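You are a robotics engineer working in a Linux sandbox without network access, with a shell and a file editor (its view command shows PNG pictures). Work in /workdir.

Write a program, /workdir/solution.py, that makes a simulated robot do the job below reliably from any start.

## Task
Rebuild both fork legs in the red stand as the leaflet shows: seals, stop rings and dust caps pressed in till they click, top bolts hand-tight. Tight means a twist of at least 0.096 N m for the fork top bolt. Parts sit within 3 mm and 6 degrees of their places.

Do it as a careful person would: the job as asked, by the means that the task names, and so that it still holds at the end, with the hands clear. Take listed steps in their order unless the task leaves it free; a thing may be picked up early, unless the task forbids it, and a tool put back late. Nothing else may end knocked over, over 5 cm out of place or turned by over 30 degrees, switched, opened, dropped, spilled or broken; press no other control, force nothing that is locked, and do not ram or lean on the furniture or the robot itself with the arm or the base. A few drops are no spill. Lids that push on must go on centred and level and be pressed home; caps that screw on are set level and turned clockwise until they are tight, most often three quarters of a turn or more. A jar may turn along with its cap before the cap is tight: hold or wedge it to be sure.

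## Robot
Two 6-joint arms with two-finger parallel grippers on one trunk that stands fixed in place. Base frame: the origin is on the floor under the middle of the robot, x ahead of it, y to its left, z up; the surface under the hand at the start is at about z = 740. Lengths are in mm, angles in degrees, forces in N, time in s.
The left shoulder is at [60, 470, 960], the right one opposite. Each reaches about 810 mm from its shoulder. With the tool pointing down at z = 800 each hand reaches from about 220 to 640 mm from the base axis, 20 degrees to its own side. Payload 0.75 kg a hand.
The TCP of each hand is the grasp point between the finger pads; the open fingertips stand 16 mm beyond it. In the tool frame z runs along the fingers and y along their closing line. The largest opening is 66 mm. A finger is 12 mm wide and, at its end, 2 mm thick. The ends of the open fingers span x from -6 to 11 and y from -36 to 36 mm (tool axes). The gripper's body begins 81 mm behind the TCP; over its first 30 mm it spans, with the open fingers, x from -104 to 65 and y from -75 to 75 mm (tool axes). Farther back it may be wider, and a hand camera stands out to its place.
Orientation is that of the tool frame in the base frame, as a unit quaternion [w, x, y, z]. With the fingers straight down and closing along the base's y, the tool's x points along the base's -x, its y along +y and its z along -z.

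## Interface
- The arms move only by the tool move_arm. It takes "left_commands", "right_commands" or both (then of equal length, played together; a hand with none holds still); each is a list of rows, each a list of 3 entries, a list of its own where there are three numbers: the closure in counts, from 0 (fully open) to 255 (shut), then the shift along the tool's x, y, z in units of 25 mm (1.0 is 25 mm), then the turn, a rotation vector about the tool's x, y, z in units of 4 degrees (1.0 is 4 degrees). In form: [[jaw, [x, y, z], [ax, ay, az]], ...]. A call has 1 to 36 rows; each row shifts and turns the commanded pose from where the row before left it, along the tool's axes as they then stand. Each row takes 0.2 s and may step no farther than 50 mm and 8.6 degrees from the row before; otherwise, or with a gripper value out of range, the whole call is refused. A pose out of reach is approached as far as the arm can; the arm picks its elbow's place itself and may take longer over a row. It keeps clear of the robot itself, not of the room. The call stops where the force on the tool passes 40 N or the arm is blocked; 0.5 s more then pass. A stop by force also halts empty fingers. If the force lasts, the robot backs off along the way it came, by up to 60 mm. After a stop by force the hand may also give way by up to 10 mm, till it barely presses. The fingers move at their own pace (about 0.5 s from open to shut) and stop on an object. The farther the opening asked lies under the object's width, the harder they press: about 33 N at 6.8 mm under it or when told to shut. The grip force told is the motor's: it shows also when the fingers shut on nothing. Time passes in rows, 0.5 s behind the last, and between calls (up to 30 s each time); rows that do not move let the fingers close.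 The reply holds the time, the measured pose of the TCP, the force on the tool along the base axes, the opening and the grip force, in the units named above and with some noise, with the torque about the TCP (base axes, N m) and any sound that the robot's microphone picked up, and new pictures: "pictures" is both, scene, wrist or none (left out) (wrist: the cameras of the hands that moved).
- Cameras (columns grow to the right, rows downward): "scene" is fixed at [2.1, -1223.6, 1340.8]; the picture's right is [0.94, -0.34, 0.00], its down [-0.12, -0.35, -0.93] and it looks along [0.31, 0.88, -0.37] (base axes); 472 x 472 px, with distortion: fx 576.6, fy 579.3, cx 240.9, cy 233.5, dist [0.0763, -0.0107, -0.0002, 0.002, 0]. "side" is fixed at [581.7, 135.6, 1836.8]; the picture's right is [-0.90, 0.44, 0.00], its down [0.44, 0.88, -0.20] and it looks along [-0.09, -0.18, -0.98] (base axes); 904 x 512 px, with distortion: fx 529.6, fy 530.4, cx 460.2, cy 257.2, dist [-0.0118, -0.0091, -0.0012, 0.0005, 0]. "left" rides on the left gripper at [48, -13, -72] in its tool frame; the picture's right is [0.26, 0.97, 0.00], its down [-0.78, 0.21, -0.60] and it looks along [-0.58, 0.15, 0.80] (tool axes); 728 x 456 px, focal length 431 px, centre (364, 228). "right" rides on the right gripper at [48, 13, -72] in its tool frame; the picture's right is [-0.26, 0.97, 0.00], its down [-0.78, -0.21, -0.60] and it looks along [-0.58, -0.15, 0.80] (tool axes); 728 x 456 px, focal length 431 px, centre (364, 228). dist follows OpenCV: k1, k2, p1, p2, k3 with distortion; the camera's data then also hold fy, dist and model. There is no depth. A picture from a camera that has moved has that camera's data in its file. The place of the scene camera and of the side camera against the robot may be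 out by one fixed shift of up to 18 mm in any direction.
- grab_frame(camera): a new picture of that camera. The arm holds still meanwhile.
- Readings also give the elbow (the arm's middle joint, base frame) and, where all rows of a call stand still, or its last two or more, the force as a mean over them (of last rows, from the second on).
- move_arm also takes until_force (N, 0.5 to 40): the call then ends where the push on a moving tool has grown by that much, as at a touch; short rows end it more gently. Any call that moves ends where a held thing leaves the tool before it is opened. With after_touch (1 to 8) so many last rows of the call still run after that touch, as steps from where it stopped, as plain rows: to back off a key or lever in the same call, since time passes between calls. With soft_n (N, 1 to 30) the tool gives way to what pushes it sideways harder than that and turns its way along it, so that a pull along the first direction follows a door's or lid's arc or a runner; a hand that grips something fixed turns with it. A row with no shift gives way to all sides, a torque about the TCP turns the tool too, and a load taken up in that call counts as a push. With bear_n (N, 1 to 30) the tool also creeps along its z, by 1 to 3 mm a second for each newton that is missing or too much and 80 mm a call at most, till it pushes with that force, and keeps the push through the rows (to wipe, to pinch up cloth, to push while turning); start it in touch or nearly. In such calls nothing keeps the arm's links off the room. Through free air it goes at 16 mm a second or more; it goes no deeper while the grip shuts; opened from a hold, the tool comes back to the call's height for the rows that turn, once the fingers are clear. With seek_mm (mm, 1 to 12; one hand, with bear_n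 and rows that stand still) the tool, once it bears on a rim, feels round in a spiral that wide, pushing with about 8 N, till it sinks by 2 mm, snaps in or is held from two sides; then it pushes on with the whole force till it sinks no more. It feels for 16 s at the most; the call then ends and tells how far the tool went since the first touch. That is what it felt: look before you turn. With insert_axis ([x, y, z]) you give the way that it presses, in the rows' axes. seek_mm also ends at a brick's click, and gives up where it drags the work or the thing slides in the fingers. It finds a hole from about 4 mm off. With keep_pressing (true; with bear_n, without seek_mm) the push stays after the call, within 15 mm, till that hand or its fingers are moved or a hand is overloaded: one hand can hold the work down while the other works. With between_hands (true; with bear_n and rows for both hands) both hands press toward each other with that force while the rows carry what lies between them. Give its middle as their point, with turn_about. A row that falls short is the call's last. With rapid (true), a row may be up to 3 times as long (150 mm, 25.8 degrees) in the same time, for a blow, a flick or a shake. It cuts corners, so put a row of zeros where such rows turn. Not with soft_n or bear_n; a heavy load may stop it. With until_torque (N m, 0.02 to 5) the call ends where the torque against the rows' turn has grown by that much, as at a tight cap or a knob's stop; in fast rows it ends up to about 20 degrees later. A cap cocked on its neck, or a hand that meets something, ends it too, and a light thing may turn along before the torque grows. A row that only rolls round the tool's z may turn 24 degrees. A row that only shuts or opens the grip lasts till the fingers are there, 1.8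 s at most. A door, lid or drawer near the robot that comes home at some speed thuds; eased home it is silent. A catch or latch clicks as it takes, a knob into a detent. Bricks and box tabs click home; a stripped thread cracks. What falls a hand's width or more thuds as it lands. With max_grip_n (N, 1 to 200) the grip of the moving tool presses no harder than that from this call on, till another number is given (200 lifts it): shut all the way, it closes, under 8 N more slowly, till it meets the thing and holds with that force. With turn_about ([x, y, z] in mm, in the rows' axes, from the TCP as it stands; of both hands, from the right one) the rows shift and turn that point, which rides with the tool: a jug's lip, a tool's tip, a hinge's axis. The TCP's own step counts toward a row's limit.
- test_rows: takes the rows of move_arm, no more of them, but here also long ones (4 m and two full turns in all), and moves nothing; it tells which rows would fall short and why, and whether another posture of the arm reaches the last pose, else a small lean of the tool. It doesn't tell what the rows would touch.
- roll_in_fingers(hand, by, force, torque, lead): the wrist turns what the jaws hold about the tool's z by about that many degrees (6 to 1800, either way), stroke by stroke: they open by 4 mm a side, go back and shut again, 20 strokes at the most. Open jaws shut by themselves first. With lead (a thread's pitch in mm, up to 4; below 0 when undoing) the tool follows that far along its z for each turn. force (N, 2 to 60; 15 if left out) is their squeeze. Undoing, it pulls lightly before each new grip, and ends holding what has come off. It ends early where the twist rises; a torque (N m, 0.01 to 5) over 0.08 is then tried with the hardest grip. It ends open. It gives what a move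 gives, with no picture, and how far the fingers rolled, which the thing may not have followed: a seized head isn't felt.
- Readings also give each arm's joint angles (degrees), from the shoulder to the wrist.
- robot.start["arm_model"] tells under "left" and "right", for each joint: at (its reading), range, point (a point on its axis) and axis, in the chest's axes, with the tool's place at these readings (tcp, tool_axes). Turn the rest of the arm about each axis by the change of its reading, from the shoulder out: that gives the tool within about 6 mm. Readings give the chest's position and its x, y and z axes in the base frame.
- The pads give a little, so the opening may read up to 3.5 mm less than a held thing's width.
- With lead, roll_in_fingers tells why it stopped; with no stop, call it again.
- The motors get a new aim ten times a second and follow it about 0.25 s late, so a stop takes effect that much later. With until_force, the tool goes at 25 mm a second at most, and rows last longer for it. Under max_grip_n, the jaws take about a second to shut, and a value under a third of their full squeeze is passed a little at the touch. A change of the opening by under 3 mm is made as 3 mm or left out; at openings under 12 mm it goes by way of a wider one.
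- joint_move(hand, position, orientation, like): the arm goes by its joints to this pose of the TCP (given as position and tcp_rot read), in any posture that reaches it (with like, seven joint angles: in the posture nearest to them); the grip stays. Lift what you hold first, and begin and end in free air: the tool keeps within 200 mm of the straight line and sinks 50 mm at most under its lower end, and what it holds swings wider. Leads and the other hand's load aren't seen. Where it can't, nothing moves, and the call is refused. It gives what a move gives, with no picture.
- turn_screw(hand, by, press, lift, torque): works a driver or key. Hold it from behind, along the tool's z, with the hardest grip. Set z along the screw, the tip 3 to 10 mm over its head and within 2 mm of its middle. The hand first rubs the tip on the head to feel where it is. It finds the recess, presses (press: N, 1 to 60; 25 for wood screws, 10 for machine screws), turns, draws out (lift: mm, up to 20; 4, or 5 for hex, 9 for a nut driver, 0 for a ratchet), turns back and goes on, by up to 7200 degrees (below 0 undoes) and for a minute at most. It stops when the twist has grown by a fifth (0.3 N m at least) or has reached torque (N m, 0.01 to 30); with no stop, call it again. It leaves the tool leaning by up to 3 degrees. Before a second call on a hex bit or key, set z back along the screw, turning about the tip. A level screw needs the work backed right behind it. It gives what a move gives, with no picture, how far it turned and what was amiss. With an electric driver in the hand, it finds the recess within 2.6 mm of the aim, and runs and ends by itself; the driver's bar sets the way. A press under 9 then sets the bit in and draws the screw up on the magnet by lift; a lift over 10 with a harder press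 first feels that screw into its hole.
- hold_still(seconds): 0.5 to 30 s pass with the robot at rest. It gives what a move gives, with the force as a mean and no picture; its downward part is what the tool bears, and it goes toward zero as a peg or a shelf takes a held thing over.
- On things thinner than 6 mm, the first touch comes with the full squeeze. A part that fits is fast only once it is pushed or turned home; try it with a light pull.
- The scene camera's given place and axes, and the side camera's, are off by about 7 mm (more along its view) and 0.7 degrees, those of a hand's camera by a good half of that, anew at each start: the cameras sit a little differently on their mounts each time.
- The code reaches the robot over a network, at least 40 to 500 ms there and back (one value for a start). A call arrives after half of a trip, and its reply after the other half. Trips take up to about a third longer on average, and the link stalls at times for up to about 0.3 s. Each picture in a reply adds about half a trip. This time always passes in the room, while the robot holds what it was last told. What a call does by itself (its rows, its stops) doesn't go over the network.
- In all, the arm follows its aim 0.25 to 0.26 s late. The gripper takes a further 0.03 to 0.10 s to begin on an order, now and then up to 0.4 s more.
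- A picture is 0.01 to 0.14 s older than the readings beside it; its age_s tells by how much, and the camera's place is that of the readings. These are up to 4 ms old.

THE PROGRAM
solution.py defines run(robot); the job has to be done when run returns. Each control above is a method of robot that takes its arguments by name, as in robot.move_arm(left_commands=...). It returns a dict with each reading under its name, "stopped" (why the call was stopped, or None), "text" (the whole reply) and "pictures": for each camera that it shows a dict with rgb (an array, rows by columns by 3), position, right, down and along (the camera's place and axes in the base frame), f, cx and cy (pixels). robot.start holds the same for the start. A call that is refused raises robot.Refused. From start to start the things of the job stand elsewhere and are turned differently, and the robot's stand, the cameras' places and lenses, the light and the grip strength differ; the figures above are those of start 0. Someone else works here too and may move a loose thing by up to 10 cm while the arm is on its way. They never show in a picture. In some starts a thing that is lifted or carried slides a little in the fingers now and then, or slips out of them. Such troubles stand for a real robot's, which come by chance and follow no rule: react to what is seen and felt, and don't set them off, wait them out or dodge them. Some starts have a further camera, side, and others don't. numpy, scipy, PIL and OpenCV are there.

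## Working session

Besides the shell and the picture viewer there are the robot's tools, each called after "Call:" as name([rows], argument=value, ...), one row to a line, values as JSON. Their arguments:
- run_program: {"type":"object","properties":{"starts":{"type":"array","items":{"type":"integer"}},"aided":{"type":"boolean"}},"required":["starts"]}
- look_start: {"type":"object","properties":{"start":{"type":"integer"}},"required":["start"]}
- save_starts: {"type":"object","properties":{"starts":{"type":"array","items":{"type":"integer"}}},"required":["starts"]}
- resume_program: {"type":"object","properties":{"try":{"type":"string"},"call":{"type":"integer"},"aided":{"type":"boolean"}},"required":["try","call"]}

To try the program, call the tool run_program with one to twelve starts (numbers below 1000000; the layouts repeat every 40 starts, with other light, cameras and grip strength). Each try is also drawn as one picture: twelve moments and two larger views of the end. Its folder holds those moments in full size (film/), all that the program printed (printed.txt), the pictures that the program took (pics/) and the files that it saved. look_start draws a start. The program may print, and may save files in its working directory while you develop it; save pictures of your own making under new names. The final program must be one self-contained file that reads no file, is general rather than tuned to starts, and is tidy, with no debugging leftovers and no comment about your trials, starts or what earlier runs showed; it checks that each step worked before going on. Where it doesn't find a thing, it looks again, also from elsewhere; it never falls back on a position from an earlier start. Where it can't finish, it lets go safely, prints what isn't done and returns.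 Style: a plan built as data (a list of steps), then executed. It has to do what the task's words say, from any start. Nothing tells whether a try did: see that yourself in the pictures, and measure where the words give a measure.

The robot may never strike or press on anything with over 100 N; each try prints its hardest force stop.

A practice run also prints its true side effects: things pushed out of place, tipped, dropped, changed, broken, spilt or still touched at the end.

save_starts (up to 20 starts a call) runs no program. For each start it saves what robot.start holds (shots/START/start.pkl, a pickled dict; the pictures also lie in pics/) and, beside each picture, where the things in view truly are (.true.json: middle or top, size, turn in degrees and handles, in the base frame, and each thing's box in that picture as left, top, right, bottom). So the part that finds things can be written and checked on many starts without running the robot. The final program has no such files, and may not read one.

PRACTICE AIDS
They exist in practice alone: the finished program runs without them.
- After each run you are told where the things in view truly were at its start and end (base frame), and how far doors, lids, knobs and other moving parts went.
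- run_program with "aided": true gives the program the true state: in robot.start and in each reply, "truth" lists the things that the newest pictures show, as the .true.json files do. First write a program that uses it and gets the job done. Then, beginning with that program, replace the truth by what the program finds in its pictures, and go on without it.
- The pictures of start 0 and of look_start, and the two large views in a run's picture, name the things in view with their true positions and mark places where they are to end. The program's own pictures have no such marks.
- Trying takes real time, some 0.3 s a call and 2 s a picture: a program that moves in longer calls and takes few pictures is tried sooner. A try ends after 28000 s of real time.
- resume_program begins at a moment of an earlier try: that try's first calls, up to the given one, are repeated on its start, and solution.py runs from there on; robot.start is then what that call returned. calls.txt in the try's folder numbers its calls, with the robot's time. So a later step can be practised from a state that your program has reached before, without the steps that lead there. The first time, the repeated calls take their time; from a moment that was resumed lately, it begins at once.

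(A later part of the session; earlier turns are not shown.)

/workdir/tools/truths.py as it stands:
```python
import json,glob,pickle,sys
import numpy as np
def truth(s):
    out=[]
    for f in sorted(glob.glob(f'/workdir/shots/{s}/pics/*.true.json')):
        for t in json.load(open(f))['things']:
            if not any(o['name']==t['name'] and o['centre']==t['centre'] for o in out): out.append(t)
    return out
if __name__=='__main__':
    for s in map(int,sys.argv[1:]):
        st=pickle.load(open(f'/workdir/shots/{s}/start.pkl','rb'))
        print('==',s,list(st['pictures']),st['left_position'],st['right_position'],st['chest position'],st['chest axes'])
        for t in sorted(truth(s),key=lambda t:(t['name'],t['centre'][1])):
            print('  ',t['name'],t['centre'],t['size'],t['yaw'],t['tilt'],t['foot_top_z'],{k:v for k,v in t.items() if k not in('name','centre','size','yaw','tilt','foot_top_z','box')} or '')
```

View /workdir/view/a.png

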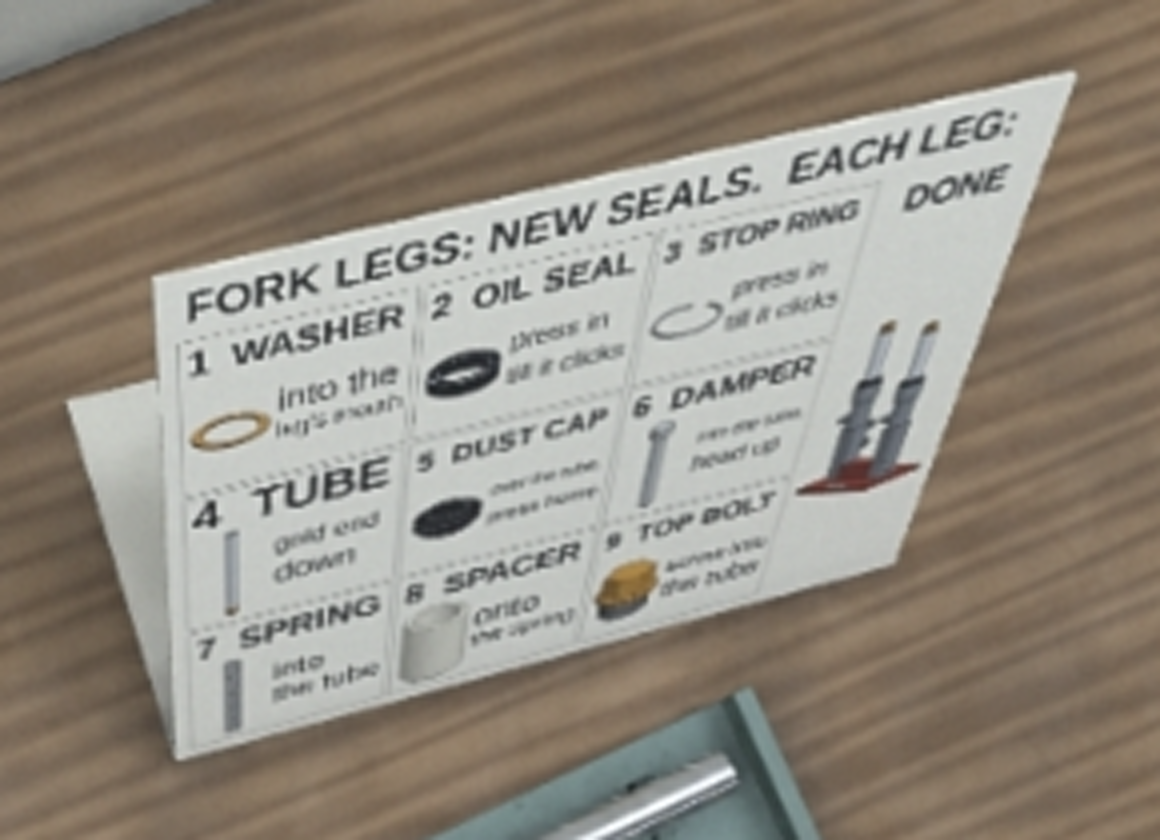

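View /workdir/view/b.png

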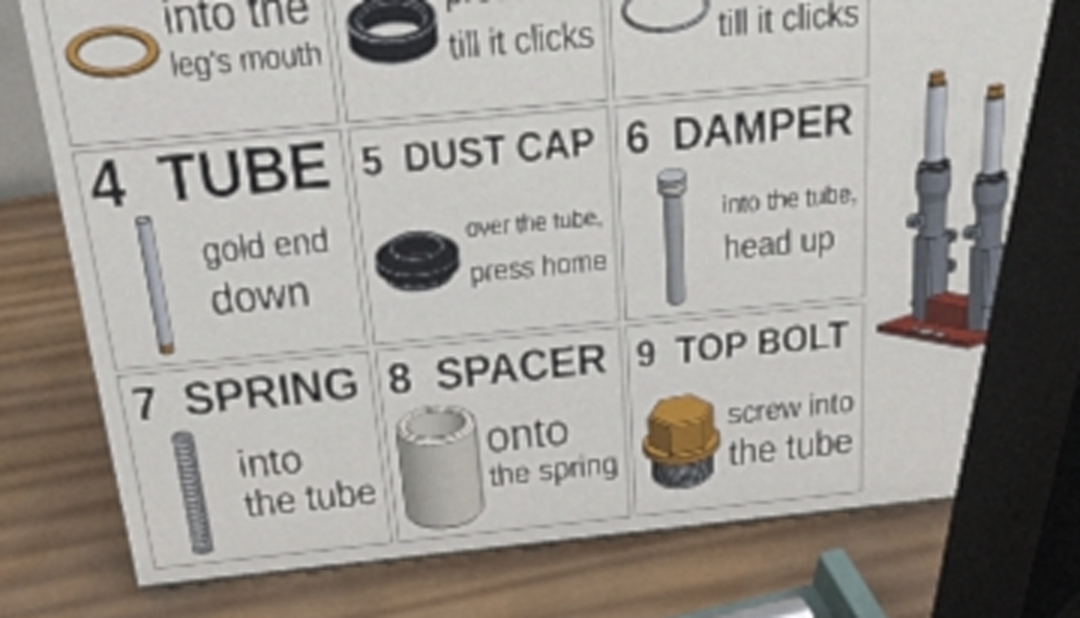

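```bash
cd /workdir; python3 - <<'E'
import sys,pickle,numpy as np
sys.path.insert(0,'tools')
from truths import truth
names=set()
for s in range(40):
    st=pickle.load(open(f'/workdir/shots/{s}/start.pkl','rb'))
    T=truth(s)
    names|={t['name'] for t in T}
    w=[t for t in T if t['name']=='backing washer']
    tb=[t for t in T if t['name']=='chrome fork tube']
    print(s,'side' in st['pictures'],'chest',st['chest position'],'W',[t['centre'] for t in w],'tube',[(t['centre'][:2],t['yaw']) for t in tb])
    print('     ',' '.join(f"{t['name'].split()[-1]}{[int(x) for x in t['centre']]}"+(f"T{t['tilt']}" if t['tilt'] else '') for t in sorted(T,key=lambda t:t['name']) if t['name'].split()[-1] not in('washer','tube','rod','spring','ring')))
print(names)
E
```

```text
0 True chest [0.0, -0.1, 960.0] W [[327.0, 135.0, 764.0], [327.0, -135.0, 764.0]] tube [([564.0, 225.0], 0.0), ([564.0, -225.0], -180.0)]
      cap[281, 209, 754]T22 seal[499, 313, 754] seal[277, -294, 750]T18 bolt[442, 270, 761] spacer[312, 63, 762] spacer[389, -430, 753]
1 True chest [0.1, -0.0, 960.0] W [[327.0, 35.0, 764.0], [327.0, -235.0, 764.0]] tube [([564.0, 125.0], 0.0), ([564.0, -325.0], -180.0)]
      cap[308, 255, 757] seal[336, -6, 754] seal[364, -532, 745] bolt[431, 99, 761] spacer[464, 41, 762] spacer[304, -325, 762]
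2 True chest [-0.2, 0.0, 959.9] W [[327.0, 135.0, 764.0], [327.0, -135.0, 764.0]] tube [([564.0, 225.0], 0.0), ([564.0, -225.0], -180.0)]
      cap[327, 335, 757] seal[417, 296, 754] seal[427, -273, 754] bolt[438, 200, 761] spacer[346, 68, 762] spacer[514, -321, 762]
3 True chest [-0.2, 0.2, 960.1] W [[327.0, 135.0, 764.0], [327.0, -135.0, 764.0]] tube [([564.0, 225.0], 0.0), ([564.0, -225.0], -180.0)]
      cap[338, 65, 757] seal[323, -90, 754] seal[337, -177, 754] bolt[633, -24, 753]T108 spacer[466, 234, 762] spacer[438, -262, 762]
4 True chest [0.0, -0.0, 960.1] W [[377.0, 35.0, 764.0], [377.0, -235.0, 764.0]] tube [([614.0, 125.0], 0.0), ([614.0, -325.0], -180.0)]
      cap[426, 254, 757] seal[500, 132, 754] seal[466, -570, 745] bolt[561, 264, 761] spacer[501, 224, 762] spacer[327, -357, 753]
5 True chest [-0.1, 0.1, 959.9] W [[377.0, 185.0, 764.0], [377.0, -85.0, 764.0]] tube [([614.0, 275.0], 0.0), ([614.0, -175.0], -180.0)]
      cap[439, 399, 757] seal[350, 241, 754] seal[377, -155, 754] bolt[513, 245, 761] spacer[557, 358, 762] spacer[507, -295, 762]
6 True chest [-0.1, -0.0, 960.0] W [[427.0, 135.0, 764.0], [427.0, -135.0, 764.0]] tube [([664.0, 225.0], 0.0), ([664.0, -225.0], -180.0)]
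      cap[412, 353, 757] seal[392, 98, 754] seal[512, -352, 754] bolt[524, 276, 761] spacer[497, 341, 762] spacer[611, -335, 762]
7 True chest [0.1, 0.1, 960.1] W [[327.0, 85.0, 764.0], [327.0, -185.0, 764.0]] tube [([564.0, 175.0], 0.0), ([564.0, -275.0], -180.0)]
      cap[281, 148, 754]T22 seal[455, 246, 754] seal[340, -223, 754] bolt[279, 15, 752] spacer[518, 287, 762] spacer[346, -369, 762]
8 True chest [-0.1, -0.1, 959.8] W [[377.0, 85.0, 764.0], [377.0, -185.0, 764.0]] tube [([614.0, 175.0], 0.0), ([614.0, -275.0], -180.0)]
      cap[428, 293, 757] seal[336, 207, 753]T27 seal[472, -389, 754] bolt[395, 136, 761] spacer[588, 353, 753] spacer[555, -339, 762]
9 True chest [-0.0, 0.1, 959.9] W [[327.0, 85.0, 764.0], [327.0, -185.0, 764.0]] tube [([564.0, 175.0], 0.0), ([564.0, -275.0], -180.0)]
      cap[447, 239, 757] seal[303, 35, 754] seal[440, -249, 754] bolt[491, 304, 761] spacer[521, 255, 762] spacer[444, -418, 762]
10 True chest [0.0, -0.2, 960.0] W [[477.0, 85.0, 764.0], [477.0, -185.0, 764.0]] tube [([714.0, 175.0], 0.0), ([714.0, -275.0], -180.0)]
      cap[456, 305, 757] seal[431, 140, 751]T21 seal[593, -215, 754] bolt[562, 299, 761] spacer[626, 285, 762] spacer[407, -269, 750]T90
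11 True chest [0.0, -0.0, 960.0] W [[377.0, 35.0, 764.0], [377.0, -235.0, 764.0]] tube [([614.0, 125.0], 0.0), ([614.0, -325.0], -180.0)]
      cap[406, 253, 757] seal[364, -163, 754] seal[377, -305, 754] bolt[500, 202, 761] spacer[501, 37, 762] spacer[492, -369, 762]
12 True chest [0.1, -0.1, 960.1] W [[377.0, 85.0, 764.0], [377.0, -185.0, 764.0]] tube [([614.0, 175.0], 0.0), ([614.0, -275.0], -180.0)]
      cap[497, 119, 757] seal[391, -127, 754] seal[521, -478, 745] bolt[491, 175, 761] spacer[374, 43, 762] spacer[513, -245, 762]
13 True chest [0.0, -0.1, 960.1] W [[327.0, 35.0, 764.0], [327.0, -235.0, 764.0]] tube [([564.0, 125.0], 0.0), ([564.0, -325.0], -180.0)]
      cap[341, 244, 757] seal[315, 122, 754] seal[419, -411, 754] bolt[448, 57, 761] spacer[450, 118, 762] spacer[458, -568, 753]
14 True chest [-0.0, 0.1, 960.0] W [[327.0, 35.0, 764.0], [327.0, -235.0, 764.0]] tube [([564.0, 125.0], 0.0), ([564.0, -325.0], -180.0)]
      cap[316, -33, 757] seal[364, 203, 754] seal[299, -286, 754] bolt[467, 248, 761] spacer[451, 140, 762] spacer[470, -431, 762]
15 True chest [-0.0, -0.2, 959.9] W [[327.0, 135.0, 764.0], [327.0, -135.0, 764.0]] tube [([564.0, 225.0], 0.0), ([564.0, -225.0], -180.0)]
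      cap[367, 342, 757] seal[340, 179, 754] seal[279, -263, 751]T19 bolt[439, 234, 761] spacer[459, 275, 762] spacer[511, -459, 753]
16 True chest [0.1, 0.2, 959.9] W [[377.0, 85.0, 764.0], [377.0, -185.0, 764.0]] tube [([614.0, 175.0], 0.0), ([614.0, -275.0], -180.0)]
      cap[377, 285, 757] seal[333, 85, 752]T23 seal[433, -507, 745] bolt[440, 259, 761] spacer[319, 28, 750]T90 spacer[557, -372, 762]
17 True chest [0.2, 0.1, 960.2] W [[327.0, 85.0, 764.0], [327.0, -185.0, 764.0]] tube [([564.0, 175.0], 0.0), ([564.0, -275.0], -180.0)]
      cap[285, 297, 756]T29 seal[454, 255, 754] seal[458, -314, 754] bolt[442, 310, 761] spacer[300, 31, 762] spacer[276, -356, 753]
18 True chest [0.0, -0.1, 960.1] W [[327.0, 135.0, 764.0], [327.0, -135.0, 764.0]] tube [([564.0, 225.0], 0.0), ([564.0, -225.0], -180.0)]
      cap[285, 328, 756]T29 seal[497, 342, 754] seal[396, -301, 754] bolt[345, 88, 761] spacer[321, 208, 762] spacer[447, -197, 762]
19 True chest [-0.1, 0.1, 960.0] W [[327.0, 185.0, 764.0], [327.0, -85.0, 764.0]] tube [([564.0, 275.0], 0.0), ([564.0, -175.0], -180.0)]
      cap[500, 361, 757] seal[322, -23, 754] seal[311, -124, 754] bolt[459, 254, 761] spacer[619, 384, 750]T90 spacer[344, -389, 753]
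20 True chest [0.1, -0.0, 960.0] W [[327.0, 35.0, 764.0], [327.0, -235.0, 764.0]] tube [([564.0, 125.0], 0.0), ([564.0, -325.0], -180.0)]
      cap[327, 235, 757] seal[334, -5, 754] seal[379, -446, 754] bolt[448, 142, 761] spacer[628, 121, 750]T90 spacer[388, -527, 753]
21 True chest [0.0, 0.1, 959.9] W [[377.0, 35.0, 764.0], [377.0, -235.0, 764.0]] tube [([614.0, 125.0], 0.0), ([614.0, -325.0], -180.0)]
      cap[329, 237, 754]T20 seal[466, 245, 754] seal[332, -370, 752]T22 bolt[546, 249, 761] spacer[480, 121, 762] spacer[491, -540, 753]
22 True chest [-0.1, -0.2, 960.0] W [[477.0, 85.0, 764.0], [477.0, -185.0, 764.0]] tube [([714.0, 175.0], 0.0), ([714.0, -275.0], -180.0)]
      cap[487, 22, 757] seal[479, -125, 754] seal[599, -255, 754] bolt[627, 243, 761] spacer[576, 248, 762] spacer[425, -426, 753]
23 True chest [0.2, 0.0, 960.0] W [[327.0, 135.0, 764.0], [327.0, -135.0, 764.0]] tube [([564.0, 225.0], 0.0), ([564.0, -225.0], -180.0)]
      cap[429, 350, 757] seal[351, 317, 754] seal[377, -453, 745] bolt[516, 298, 761] spacer[441, 290, 762] spacer[455, -138, 762]
24 True chest [0.2, -0.0, 960.1] W [[377.0, 135.0, 764.0], [377.0, -135.0, 764.0]] tube [([614.0, 225.0], 0.0), ([614.0, -225.0], -180.0)]
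      cap[353, 329, 757] seal[399, -62, 754] seal[337, -223, 754]T31 bolt[548, 340, 761] spacer[407, 73, 762] spacer[507, -239, 762]
25 True chest [0.0, -0.2, 960.0] W [[327.0, 135.0, 764.0], [327.0, -135.0, 764.0]] tube [([564.0, 225.0], 0.0), ([564.0, -225.0], -180.0)]
      cap[410, 315, 757] cap[341, -437, 749] seal[455, 201, 754] seal[443, -203, 754] bolt[559, 41, 761] spacer[365, 71, 762] spacer[486, -444, 753]
26 True chest [-0.0, 0.0, 960.0] W [[377.0, 85.0, 764.0], [377.0, -185.0, 764.0]] tube [([614.0, 175.0], 0.0), ([614.0, -275.0], -180.0)]
      cap[377, 285, 757] seal[382, 14, 754] seal[499, -274, 754] bolt[472, 285, 761] spacer[673, 282, 750]T90 spacer[492, -517, 753]
27 True chest [0.2, -0.1, 960.0] W [[427.0, 135.0, 764.0], [427.0, -135.0, 764.0]] tube [([664.0, 225.0], 0.0), ([664.0, -225.0], -180.0)]
      cap[489, 354, 757] seal[429, 181, 754] seal[520, -303, 754] bolt[609, 313, 761] spacer[543, 178, 762] spacer[375, -245, 753]
28 True chest [-0.1, -0.0, 960.2] W [[427.0, 85.0, 764.0], [427.0, -185.0, 764.0]] tube [([664.0, 175.0], 0.0), ([664.0, -275.0], -180.0)]
      cap[393, 281, 757] seal[462, 28, 754] seal[396, -402, 754] bolt[491, 241, 761] spacer[535, 110, 762] spacer[722, -289, 750]T90
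29 True chest [0.1, -0.0, 960.1] W [[427.0, 35.0, 764.0], [427.0, -235.0, 764.0]] tube [([664.0, 125.0], 0.0), ([664.0, -325.0], -180.0)]
      cap[423, 248, 757] seal[551, 75, 754] seal[381, -323, 751]T21 bolt[476, 175, 761] spacer[470, -25, 762] spacer[563, -359, 762]
30 True chest [-0.1, -0.0, 960.0] W [[427.0, 85.0, 764.0], [427.0, -185.0, 764.0]] tube [([664.0, 175.0], 0.0), ([664.0, -275.0], -180.0)]
      cap[395, 287, 757] seal[432, 184, 754] seal[386, -327, 753]T27 bolt[541, 198, 761] spacer[561, 268, 762] spacer[356, -254, 750]T90
31 True chest [0.1, -0.1, 959.9] W [[327.0, 135.0, 764.0], [327.0, -135.0, 764.0]] tube [([564.0, 225.0], 0.0), ([564.0, -225.0], -180.0)]
      cap[385, 355, 757] seal[296, 217, 754] seal[291, -219, 754] bolt[308, 87, 761] spacer[459, 316, 762] spacer[519, -310, 762]
32 True chest [-0.0, 0.1, 960.0] W [[327.0, 135.0, 764.0], [327.0, -135.0, 764.0]] tube [([564.0, 225.0], 0.0), ([564.0, -225.0], -180.0)]
      cap[305, 349, 757] seal[418, 342, 754] seal[465, -355, 754] bolt[462, 163, 761] spacer[461, 220, 762] spacer[372, -256, 762]
33 True chest [0.1, 0.1, 959.9] W [[377.0, 185.0, 764.0], [377.0, -85.0, 764.0]] tube [([614.0, 275.0], 0.0), ([614.0, -175.0], -180.0)]
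      cap[444, 397, 757] seal[335, 191, 752]T25 seal[506, -229, 754] bolt[360, 408, 761] spacer[566, 352, 762] spacer[439, -352, 753]
34 True chest [-0.0, 0.0, 960.0] W [[377.0, 185.0, 764.0], [377.0, -85.0, 764.0]] tube [([614.0, 275.0], 0.0), ([614.0, -175.0], -180.0)]
      cap[429, 403, 757] seal[499, 268, 754] seal[366, -183, 754] bolt[681, 344, 753]T99 spacer[363, 418, 762] spacer[484, -159, 762]
35 True chest [-0.1, 0.1, 960.0] W [[427.0, 135.0, 764.0], [427.0, -135.0, 764.0]] tube [([664.0, 225.0], 0.0), ([663.0, -225.0], 0.0)]
      cap[421, 355, 757] seal[386, 270, 753]T29 seal[549, -217, 754] bolt[612, 292, 761] spacer[540, 357, 762] spacer[482, -309, 762]
36 True chest [0.1, 0.1, 960.0] W [[327.0, 135.0, 764.0], [327.0, -135.0, 764.0]] tube [([564.0, 225.0], 0.0), ([564.0, -225.0], -180.0)]
      cap[327, 335, 757] seal[299, 91, 754] seal[464, -430, 745] bolt[500, 349, 761] spacer[430, 345, 762] spacer[306, -218, 762]
37 True chest [0.0, 0.1, 960.0] W [[327.0, 35.0, 764.0], [327.0, -235.0, 764.0]] tube [([564.0, 125.0], 0.0), ([564.0, -325.0], -180.0)]
      cap[327, 235, 757] seal[302, -20, 754] seal[391, -544, 745] bolt[447, 179, 761] spacer[443, 257, 762] spacer[583, -536, 753]
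38 True chest [-0.1, 0.2, 959.9] W [[327.0, 85.0, 764.0], [327.0, -185.0, 764.0]] tube [([564.0, 175.0], 0.0), ([564.0, -275.0], -180.0)]
      cap[327, 285, 757] seal[443, 275, 754] seal[396, -386, 754] bolt[401, 214, 761] spacer[310, 18, 762] spacer[389, -308, 762]
39 True chest [0.0, -0.1, 960.0] W [[377.0, 185.0, 764.0], [377.0, -85.0, 764.0]] tube [([614.0, 275.0], 0.0), ([614.0, -175.0], -180.0)]
      cap[457, 358, 757] seal[383, 221, 754] seal[389, -137, 754] bolt[569, 385, 761] spacer[351, 118, 762] spacer[485, -91, 762]
{'backing washer', 'short fork spring', 'fork oil seal', 'fork top bolt', 'spring spacer', 'wire stop ring', 'fork dust cap', 'damper rod', 'chrome fork tube'}
```

```bash
cd /workdir; cat > tools/mont.py <<'E'
import cv2,numpy as np
def mont(ims,cols,path,labels=None,scale=1.0):
    ims=[cv2.resize(i,None,fx=scale,fy=scale,interpolation=cv2.INTER_AREA if scale<1 else cv2.INTER_CUBIC) if scale!=1 else i for i in ims]
    h=max(i.shape[0] for i in ims); w=max(i.shape[1] for i in ims)
    rows=(len(ims)+cols-1)//cols
    M=np.zeros((rows*h,cols*w,3),np.uint8)
    for k,i in enumerate(ims):
        if i.ndim==2: i=np.dstack([i]*3)
        r,c=divmod(k,cols)
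        M[r*h:r*h+i.shape[0],c*w:c*w+i.shape[1]]=i
        if labels: cv2.putText(M,str(labels[k]),(c*w+4,r*h+16),cv2.FONT_HERSHEY_SIMPLEX,0.5,(255,255,0),1,cv2.LINE_AA)
    cv2.imwrite(path,M[...,::-1])
E
python3 - <<'E'
import sys,pickle,numpy as np
sys.path.insert(0,'tools')
from mont import mont
S=[pickle.load(open(f'/workdir/shots/{s}/start.pkl','rb')) for s in range(40)]
for s in range(40):
    p=S[s]['pictures']
    print(s,[(c,p[c]['rgb'].shape[:2],round(p[c]['f']),p[c]['position'].round().tolist()) for c in ('scene','side')], [(p[c]['rgb'].shape[:2],p[c]['f']) for c in ('left','right')])
mont([S[s]['pictures']['side']['rgb'] for s in (1,2,3,6,10,16)],2,'view/a.png',labels=(1,2,3,6,10,16))
E
```

```text
0 [('scene', (472, 472), 577, [2.0, -1224.0, 1341.0]), ('side', (512, 904), 530, [582.0, 136.0, 1837.0])] [((456, 728), 430.6), ((456, 728), 430.6)]
1 [('scene', (472, 472), 426, [242.0, -1004.0, 1304.0]), ('side', (512, 904), 686, [63.0, -518.0, 2150.0])] [((456, 728), 430.6), ((456, 728), 430.6)]
2 [('scene', (472, 472), 383, [54.0, -850.0, 1331.0]), ('side', (512, 904), 660, [232.0, -237.0, 1870.0])] [((456, 728), 430.6), ((456, 728), 430.6)]
3 [('scene', (472, 472), 631, [47.0, -1263.0, 1204.0]), ('side', (512, 904), 686, [644.0, -1.0, 2186.0])] [((456, 728), 430.6), ((456, 728), 430.6)]
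4 [('scene', (472, 472), 540, [-174.0, -1326.0, 1242.0]), ('side', (512, 904), 653, [195.0, -437.0, 1872.0])] [((456, 728), 430.6), ((456, 728), 430.6)]
5 [('scene', (472, 472), 631, [13.0, -1552.0, 1560.0]), ('side', (512, 904), 686, [699.0, 415.0, 2180.0])] [((456, 728), 430.6), ((456, 728), 430.6)]
6 [('scene', (472, 472), 631, [298.0, -1403.0, 1187.0]), ('side', (512, 904), 678, [520.0, -67.0, 1950.0])] [((456, 728), 430.6), ((456, 728), 430.6)]
7 [('scene', (472, 472), 548, [-44.0, -1371.0, 1202.0]), ('side', (512, 904), 602, [282.0, -121.0, 1934.0])] [((456, 728), 430.6), ((456, 728), 430.6)]
8 [('scene', (472, 472), 385, [-22.0, -834.0, 1284.0]), ('side', (512, 904), 532, [292.0, -412.0, 1842.0])] [((456, 728), 430.6), ((456, 728), 430.6)]
9 [('scene', (472, 472), 631, [171.0, 1117.0, 1223.0]), ('side', (512, 904), 532, [210.0, -326.0, 1827.0])] [((456, 728), 430.6), ((456, 728), 430.6)]
10 [('scene', (472, 472), 363, [51.0, -923.0, 1131.0]), ('side', (512, 904), 669, [509.0, -216.0, 1925.0])] [((456, 728), 430.6), ((456, 728), 430.6)]
11 [('scene', (472, 472), 539, [-163.0, -1229.0, 1440.0]), ('side', (512, 904), 598, [529.0, -42.0, 1909.0])] [((456, 728), 430.6), ((456, 728), 430.6)]
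12 [('scene', (472, 472), 543, [-87.0, -1167.0, 1394.0]), ('side', (512, 904), 588, [342.0, -64.0, 1872.0])] [((456, 728), 430.6), ((456, 728), 430.6)]
13 [('scene', (472, 472), 623, [-211.0, 526.0, 1301.0]), ('side', (512, 904), 686, [640.0, -47.0, 1870.0])] [((456, 728), 430.6), ((456, 728), 430.6)]
14 [('scene', (472, 472), 488, [70.0, -978.0, 1175.0]), ('side', (512, 904), 686, [110.0, -256.0, 1840.0])] [((456, 728), 430.6), ((456, 728), 430.6)]
15 [('scene', (472, 472), 430, [186.0, -926.0, 1186.0]), ('side', (512, 904), 686, [740.0, -126.0, 2166.0])] [((456, 728), 430.6), ((456, 728), 430.6)]
16 [('scene', (472, 472), 570, [-25.0, -1223.0, 1354.0]), ('side', (512, 904), 522, [720.0, -155.0, 1806.0])] [((456, 728), 430.6), ((456, 728), 430.6)]
17 [('scene', (472, 472), 631, [117.0, -1443.0, 1182.0]), ('side', (512, 904), 440, [413.0, -281.0, 1937.0])] [((456, 728), 430.6), ((456, 728), 430.6)]
18 [('scene', (472, 472), 505, [158.0, 850.0, 1165.0]), ('side', (512, 904), 644, [-102.0, 183.0, 2160.0])] [((456, 728), 430.6), ((456, 728), 430.6)]
19 [('scene', (472, 472), 513, [830.0, -742.0, 1300.0]), ('side', (512, 904), 686, [-8.0, 308.0, 2137.0])] [((456, 728), 430.6), ((456, 728), 430.6)]
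20 [('scene', (472, 472), 458, [240.0, -1129.0, 1128.0]), ('side', (512, 904), 686, [33.0, -585.0, 2166.0])] [((456, 728), 430.6), ((456, 728), 430.6)]
21 [('scene', (472, 472), 491, [-331.0, 402.0, 1176.0]), ('side', (512, 904), 684, [542.0, -145.0, 2256.0])] [((456, 728), 430.6), ((456, 728), 430.6)]
22 [('scene', (472, 472), 631, [-73.0, -1634.0, 1316.0]), ('side', (512, 904), 674, [218.0, -53.0, 2009.0])] [((456, 728), 430.6), ((456, 728), 430.6)]
23 [('scene', (472, 472), 442, [92.0, -892.0, 1256.0]), ('side', (512, 904), 673, [604.0, -32.0, 1861.0])] [((456, 728), 430.6), ((456, 728), 430.6)]
24 [('scene', (472, 472), 631, [73.0, -1242.0, 1230.0]), ('side', (512, 904), 579, [779.0, -364.0, 2122.0])] [((456, 728), 430.6), ((456, 728), 430.6)]
25 [('scene', (472, 472), 631, [-100.0, 1408.0, 1632.0]), ('side', (512, 904), 686, [599.0, -49.0, 1853.0])] [((456, 728), 430.6), ((456, 728), 430.6)]
26 [('scene', (472, 472), 375, [-49.0, -858.0, 1253.0]), ('side', (512, 904), 620, [604.0, 73.0, 1901.0])] [((456, 728), 430.6), ((456, 728), 430.6)]
27 [('scene', (472, 472), 380, [89.0, -891.0, 1295.0]), ('side', (512, 904), 686, [306.0, -376.0, 1873.0])] [((456, 728), 430.6), ((456, 728), 430.6)]
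28 [('scene', (472, 472), 631, [52.0, -1656.0, 1442.0]), ('side', (512, 904), 653, [299.0, -305.0, 1853.0])] [((456, 728), 430.6), ((456, 728), 430.6)]
29 [('scene', (472, 472), 433, [161.0, -1003.0, 1104.0]), ('side', (512, 904), 514, [568.0, -22.0, 1878.0])] [((456, 728), 430.6), ((456, 728), 430.6)]
30 [('scene', (472, 472), 546, [61.0, 707.0, 1318.0]), ('side', (512, 904), 610, [259.0, -460.0, 1868.0])] [((456, 728), 430.6), ((456, 728), 430.6)]
31 [('scene', (472, 472), 458, [233.0, -906.0, 1251.0]), ('side', (512, 904), 586, [185.0, -258.0, 1825.0])] [((456, 728), 430.6), ((456, 728), 430.6)]
32 [('scene', (472, 472), 517, [-372.0, 461.0, 1335.0]), ('side', (512, 904), 686, [71.0, -282.0, 1868.0])] [((456, 728), 430.6), ((456, 728), 430.6)]
33 [('scene', (472, 472), 441, [220.0, -844.0, 1134.0]), ('side', (512, 904), 538, [238.0, -303.0, 1773.0])] [((456, 728), 430.6), ((456, 728), 430.6)]
34 [('scene', (472, 472), 441, [190.0, -897.0, 1158.0]), ('side', (512, 904), 662, [169.0, -209.0, 1853.0])] [((456, 728), 430.6), ((456, 728), 430.6)]
35 [('scene', (472, 472), 359, [5.0, -832.0, 1251.0]), ('side', (512, 904), 550, [266.0, -364.0, 1840.0])] [((456, 728), 430.6), ((456, 728), 430.6)]
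36 [('scene', (472, 472), 631, [124.0, -1270.0, 1306.0]), ('side', (512, 904), 686, [809.0, 11.0, 2156.0])] [((456, 728), 430.6), ((456, 728), 430.6)]
37 [('scene', (472, 472), 371, [9.0, -968.0, 1253.0]), ('side', (512, 904), 686, [850.0, -46.0, 2171.0])] [((456, 728), 430.6), ((456, 728), 430.6)]
38 [('scene', (472, 472), 423, [308.0, -1064.0, 1205.0]), ('side', (512, 904), 636, [767.0, -146.0, 1857.0])] [((456, 728), 430.6), ((456, 728), 430.6)]
39 [('scene', (472, 472), 405, [296.0, -885.0, 1282.0]), ('side', (512, 904), 534, [624.0, -21.0, 1896.0])] [((456, 728), 430.6), ((456, 728), 430.6)]
```

View /workdir/view/a.png

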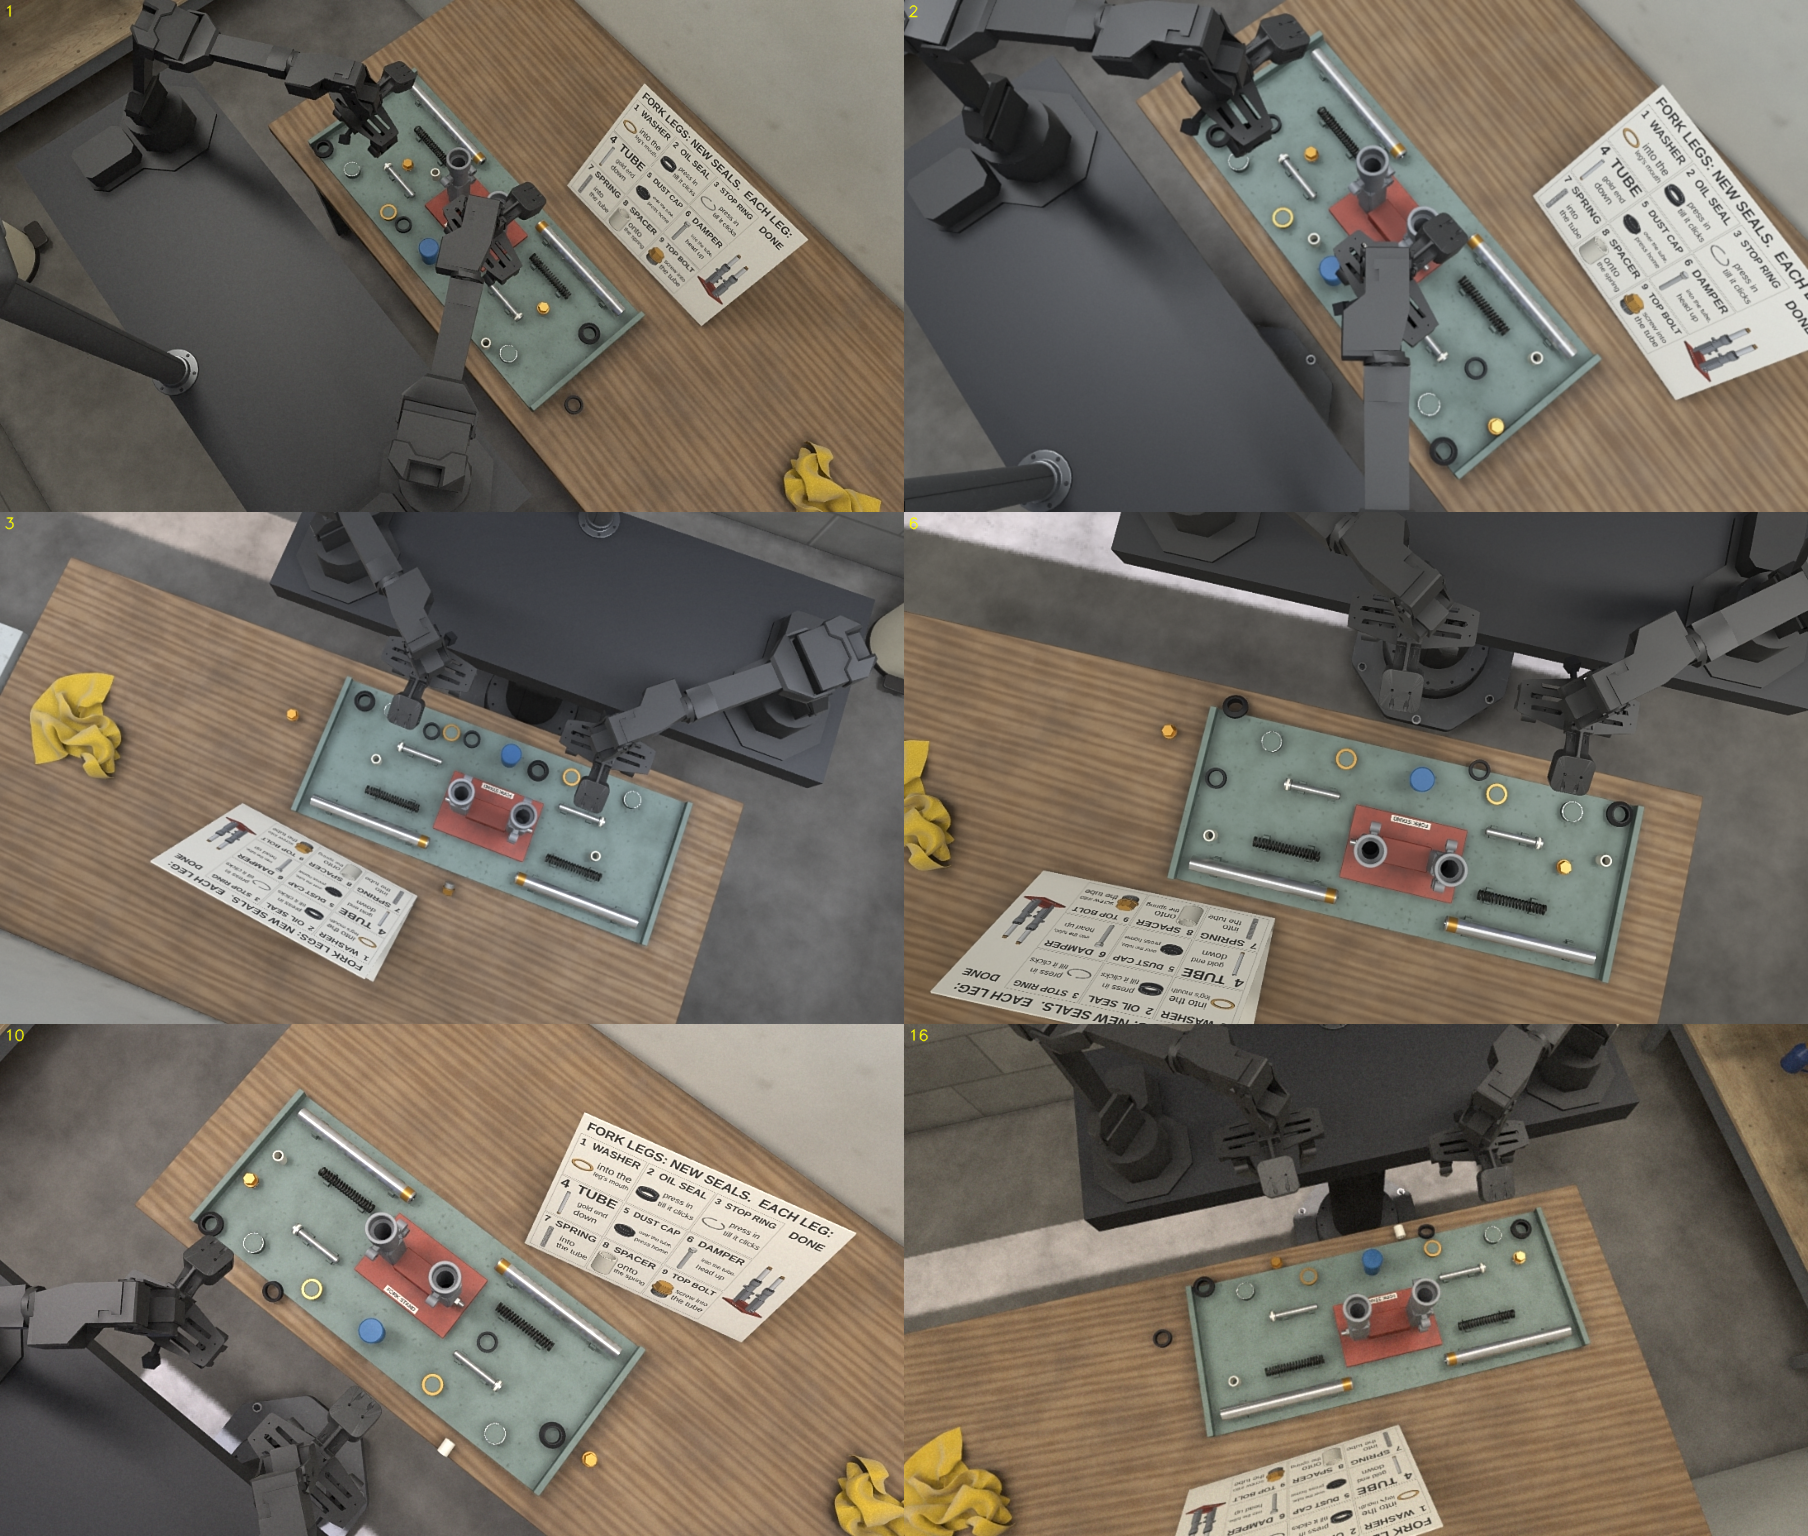

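```bash
cd /workdir; cat > solution.py <<'E'
import numpy as np, time, os, sys, pickle
from scipy.spatial.transform import Rotation as Rot
np.set_printoptions(precision=2,suppress=True,linewidth=160)
def qmat(q): return Rot.from_quat([q[1],q[2],q[3],q[0]]).as_matrix()
DOWN=np.diag([-1.,1,-1])
def Rz(a): return Rot.from_euler('z',a,degrees=True).as_matrix()
def Ry(a): return Rot.from_euler('y',a,degrees=True).as_matrix()
def Rx(a): return Rot.from_euler('x',a,degrees=True).as_matrix()
def rows(p0,R0,p1,R1,jaw,step=30,ang=6):
    rv=Rot.from_matrix(R0.T@R1).as_rotvec(degrees=True)
    n=int(max(1,np.ceil(np.linalg.norm(p1-p0)/step),np.ceil(np.linalg.norm(rv)/ang)))
    out=[];R=R0
    for i in range(n):
        out.append([jaw,list(R.T@(p1-p0)/n/25),list(rv/n/4)])
        R=R@Rot.from_rotvec(rv/n,degrees=True).as_matrix()
    return out
def run(robot):
    print(os.getcwd(),os.listdir('.'),os.path.exists('/workdir/tools'),os.cpu_count(),[m for m in dir(robot) if not m.startswith('_')])
    r=robot.start
    log=[]
    def pose(h): return np.array(r[h+'_position']),qmat(r[h+'_tcp_rot'])
    def go(h,p,R,jaw=0,pic=True):
        nonlocal r
        p0,R0=pose(h); p=np.array(p,float)
        t=time.time()
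        r=robot.move_arm(**{h+'_commands':rows(p0,R0,p,R,jaw)})
        p1,R1=pose(h)
        print(h,'aim',p,'err',p1-p,Rot.from_matrix(R1@R.T).as_rotvec(degrees=True),r['stopped'],r['time_s'],r[h+'_contact_force'],r[h+'_finger_gap'],'%.2fs'%(time.time()-t))
        if pic:
            t=time.time()
            g=robot.grab_frame(camera=h)
            log.append((h,r,g))
            print('  pic %.2fs'%(time.time()-t))
    go('left',[300,150,950],DOWN)
    print(r['text']); print(r.keys()); print(log[-1][2].keys(),log[-1][2]['text'])
    for k in range(3):
        r=robot.move_arm(left_commands=[[0,[0,0,0],[0,0,0]]]); print('zero',r['left_position'],r['left_tcp_rot'])
    for k in range(6):
        r=robot.move_arm(left_commands=[[0,[0,0.04,0],[0,0,0]]]); print('y+1',r['left_position'],r['left_tcp_rot'])
    for k in range(6):
        r=robot.move_arm(left_commands=[[0,[0,-0.04,0],[0,0,0]]]); print('y-1',r['left_position'],r['left_tcp_rot'])
    for k in range(6):
        r=robot.move_arm(left_commands=[[0,[0,0,-0.04],[0,0,0]]]); print('up1',r['left_position'],r['left_tcp_rot'])
    for k in range(6):
        r=robot.move_arm(left_commands=[[0,[0,0,0.04],[0,0,0]]]); print('dn1',r['left_position'],r['left_tcp_rot'])
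    go('left',[327,135,810],DOWN)
    go('left',[327,270,810],DOWN)
    go('left',[281,209,820],DOWN)
    go('left',[394,200,820],DOWN)
    go('left',[442,270,820],DOWN)
    go('left',[499,313,810],DOWN)
    go('left',[504,200,830],DOWN)
    go('left',[564,200,840],DOWN)
    go('left',[400,200,900],DOWN)
    go('left',[320,150,900],DOWN)
    go('left',[310,0,900],DOWN)
    go('left',[310,0,1020],DOWN)
    go('left',[480,50,1020],DOWN)
    go('left',[480,50,990],DOWN,jaw=255)
    go('left',[480,50,990],DOWN,jaw=128)
    go('left',[400,200,1050],DOWN)
    print(robot.test_rows(left_commands=[[0,[-8,0,0],[0,0,0]],[0,[-8,0,0],[0,0,0]]]))
    pickle.dump(log,open('log.pkl','wb'))
E
```

```text
(no output)
```

Call:
run_program(starts=[0], aided=true)

```text
start 0: the program ran to its end; ended at 72 s after 62 calls; force stops 0; side effects: none; picture: runs/003_start0/film.png
truly, at the start (base frame, mm): backing washer middle [327.0, 135.0, 764.0], turned -90.0 degrees; chrome fork tube middle [564.0, 225.0, 768.0], turned 0.0 degrees; damper rod middle [394.0, 180.0, 761.0], turned 0.0 degrees; short fork spring middle [504.0, 200.0, 764.0], turned 0.0 degrees; spring spacer middle [312.0, 63.0, 762.0], turned -65.0 degrees; backing washer middle [327.0, -135.0, 764.0], turned -90.0 degrees; chrome fork tube middle [564.0, -225.0, 768.0], turned -180.0 degrees; damper rod middle [394.0, -180.0, 761.0], turned 180.0 degrees; short fork spring middle [504.0, -200.0, 764.0], turned 180.0 degrees; spring spacer middle [389.0, -430.0, 753.0], turned 122.0 degrees; fork oil seal middle [499.0, 313.0, 754.0], turned -107.0 degrees; wire stop ring middle [327.0, 270.0, 764.0], turned -90.0 degrees; fork dust cap middle [281.0, 209.0, 754.0], turned 61.0 degrees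; fork top bolt middle [442.0, 270.0, 761.0], turned -159.0 degrees; fork oil seal middle [277.0, -294.0, 750.0], turned -59.0 degrees; wire stop ring middle [327.0, -270.0, 764.0], turned -90.0 degrees
truly, at the end (base frame, mm): backing washer middle [327.0, 135.0, 764.0], turned -90.0 degrees; chrome fork tube middle [564.0, 225.0, 768.0], turned 0.0 degrees; damper rod middle [394.0, 180.0, 761.0], turned 0.0 degrees; short fork spring middle [504.0, 200.0, 764.0], turned 0.0 degrees; spring spacer middle [312.0, 63.0, 762.0], turned -65.0 degrees; backing washer middle [327.0, -135.0, 764.0], turned -90.0 degrees; chrome fork tube middle [564.0, -225.0, 768.0], turned -180.0 degrees; damper rod middle [394.0, -180.0, 761.0], turned 180.0 degrees; short fork spring middle [504.0, -200.0, 764.0], turned 180.0 degrees; spring spacer middle [389.0, -430.0, 753.0], turned 122.0 degrees; fork oil seal middle [499.0, 313.0, 754.0], turned -107.0 degrees; wire stop ring middle [327.0, 270.0, 764.0], turned -90.0 degrees; fork dust cap middle [281.0, 209.0, 754.0], turned 61.0 degrees; fork top bolt middle [442.0, 270.0, 761.0], turned -159.0 degrees; fork oil seal middle [277.0, -294.0, 750.0], turned -59.0 degrees; wire stop ring middle [327.0, -270.0, 764.0], turned -90.0 degrees
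e)', 'left hand would fall short': 'row 1, 2 (row 1: the arm is stretched; short by 79.0 mm and 0.0 degrees; no clear posture reaches the last pose from here)', 'truth': [{'name': 'backing washer', 'centre': [327.0, 135.0, 764.0], 'size': [36.0, 36.0, 2.0], 'yaw': -90.0, 'tilt': 0, 'foot_top_z': [763.0, 764.0]}, {'name': 'chrome fork tube', 'centre': [564.0, 225.0, 768.0], 'size': [26.0, 26.0, 260.0], 'yaw': 0.0, 'tilt': 90, 'foot_top_z': [754.0, 782.0]}, {'name': 'damper rod', 'centre': [394.0, 180.0, 761.0], 'size': [21.0, 21.0, 100.0], 'yaw': 0.0, 'tilt': 90, 'foot_top_z': [750.0, 773.0]}, {'name': 'short fork spring', 'centre': [504.0, 200.0, 764.0], 'size': [19.0, 19.0, 120.0], 'yaw': 0.0, 'tilt': 90, 'foot_top_z': [754.0, 775.0]}, {'name': 'spring spacer', 'centre': [312.0, 63.0, 762.0], 'size': [20.0, 20.0, 26.0], 'yaw': -65.0, 'tilt': 0, 'foot_top_z': [749.0, 775.0]}, {'name': 'backing washer', 'centre': [327.0, -135.0, 764.0], 'size': [36.0, 36.0, 2.0], 'yaw': -90.0, 'tilt': 0, 'foot_top_z': [763.0, 764.0]}, {'name': 'chrome fork tube', 'centre': [564.0, -225.0, 768.0], 'size': [26.0, 26.0, 260.0], 'yaw': -180.0, 'tilt': 90, 'foot_top_z': [754.0, 782.0]}, {'name': 'damper rod', 'centre': [394.0, -180.0, 761.0], 'size': [21.0, 21.0, 100.0], 'yaw': 180.0, 'tilt': 90, 'foot_top_z': [750.0, 773.0]}, {'name': 'short fork spring', 'centre': [504.0, -200.0, 764.0], 'size': [19.0, 19.0, 120.0], 'yaw': 180.0, 'tilt': 90, 'foot_top_z': [754.0, 775.0]}, {'name': 'spring spacer', 'centre': [389.0, -430.0, 753.0], 'size': [20.0, 20.0, 26.0], 'yaw': 122.0, 'tilt': 0, 'foot_top_z': [740.0, 766.0]}, {'name': 'fork oil seal', 'centre': [499.0, 313.0, 754.0], 'size': [37.0, 37.0, 10.0], 'yaw': -107.0, 'tilt': 0, 'foot_top_z': [749.0, 759.0]}, {'name': 'wire stop ring', 'centre':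 [327.0, 270.0, 764.0], 'size': [37.0, 36.0, 2.0], 'yaw': -90.0, 'tilt': 0, 'foot_top_z': [763.0, 765.0]}, {'name': 'fork dust cap', 'centre': [281.0, 209.0, 754.0], 'size': [45.0, 45.0, 17.0], 'yaw': 61.0, 'tilt': 22, 'foot_top_z': [735.0, 774.0]}, {'name': 'fork top bolt', 'centre': [442.0, 270.0, 761.0], 'size': [26.0, 26.0, 25.0], 'yaw': -159.0, 'tilt': 0, 'foot_top_z': [749.0, 774.0]}, {'name': 'fork oil seal', 'centre': [277.0, -294.0, 750.0], 'size': [37.0, 37.0, 10.0], 'yaw': -59.0, 'tilt': 18, 'foot_top_z': [738.0, 763.0]}, {'name': 'wire stop ring', 'centre': [327.0, -270.0, 764.0], 'size': [37.0, 36.0, 2.0], 'yaw': -90.0, 'tilt': 0, 'foot_top_z': [763.0, 765.0]}], 'pictures': {}}
```

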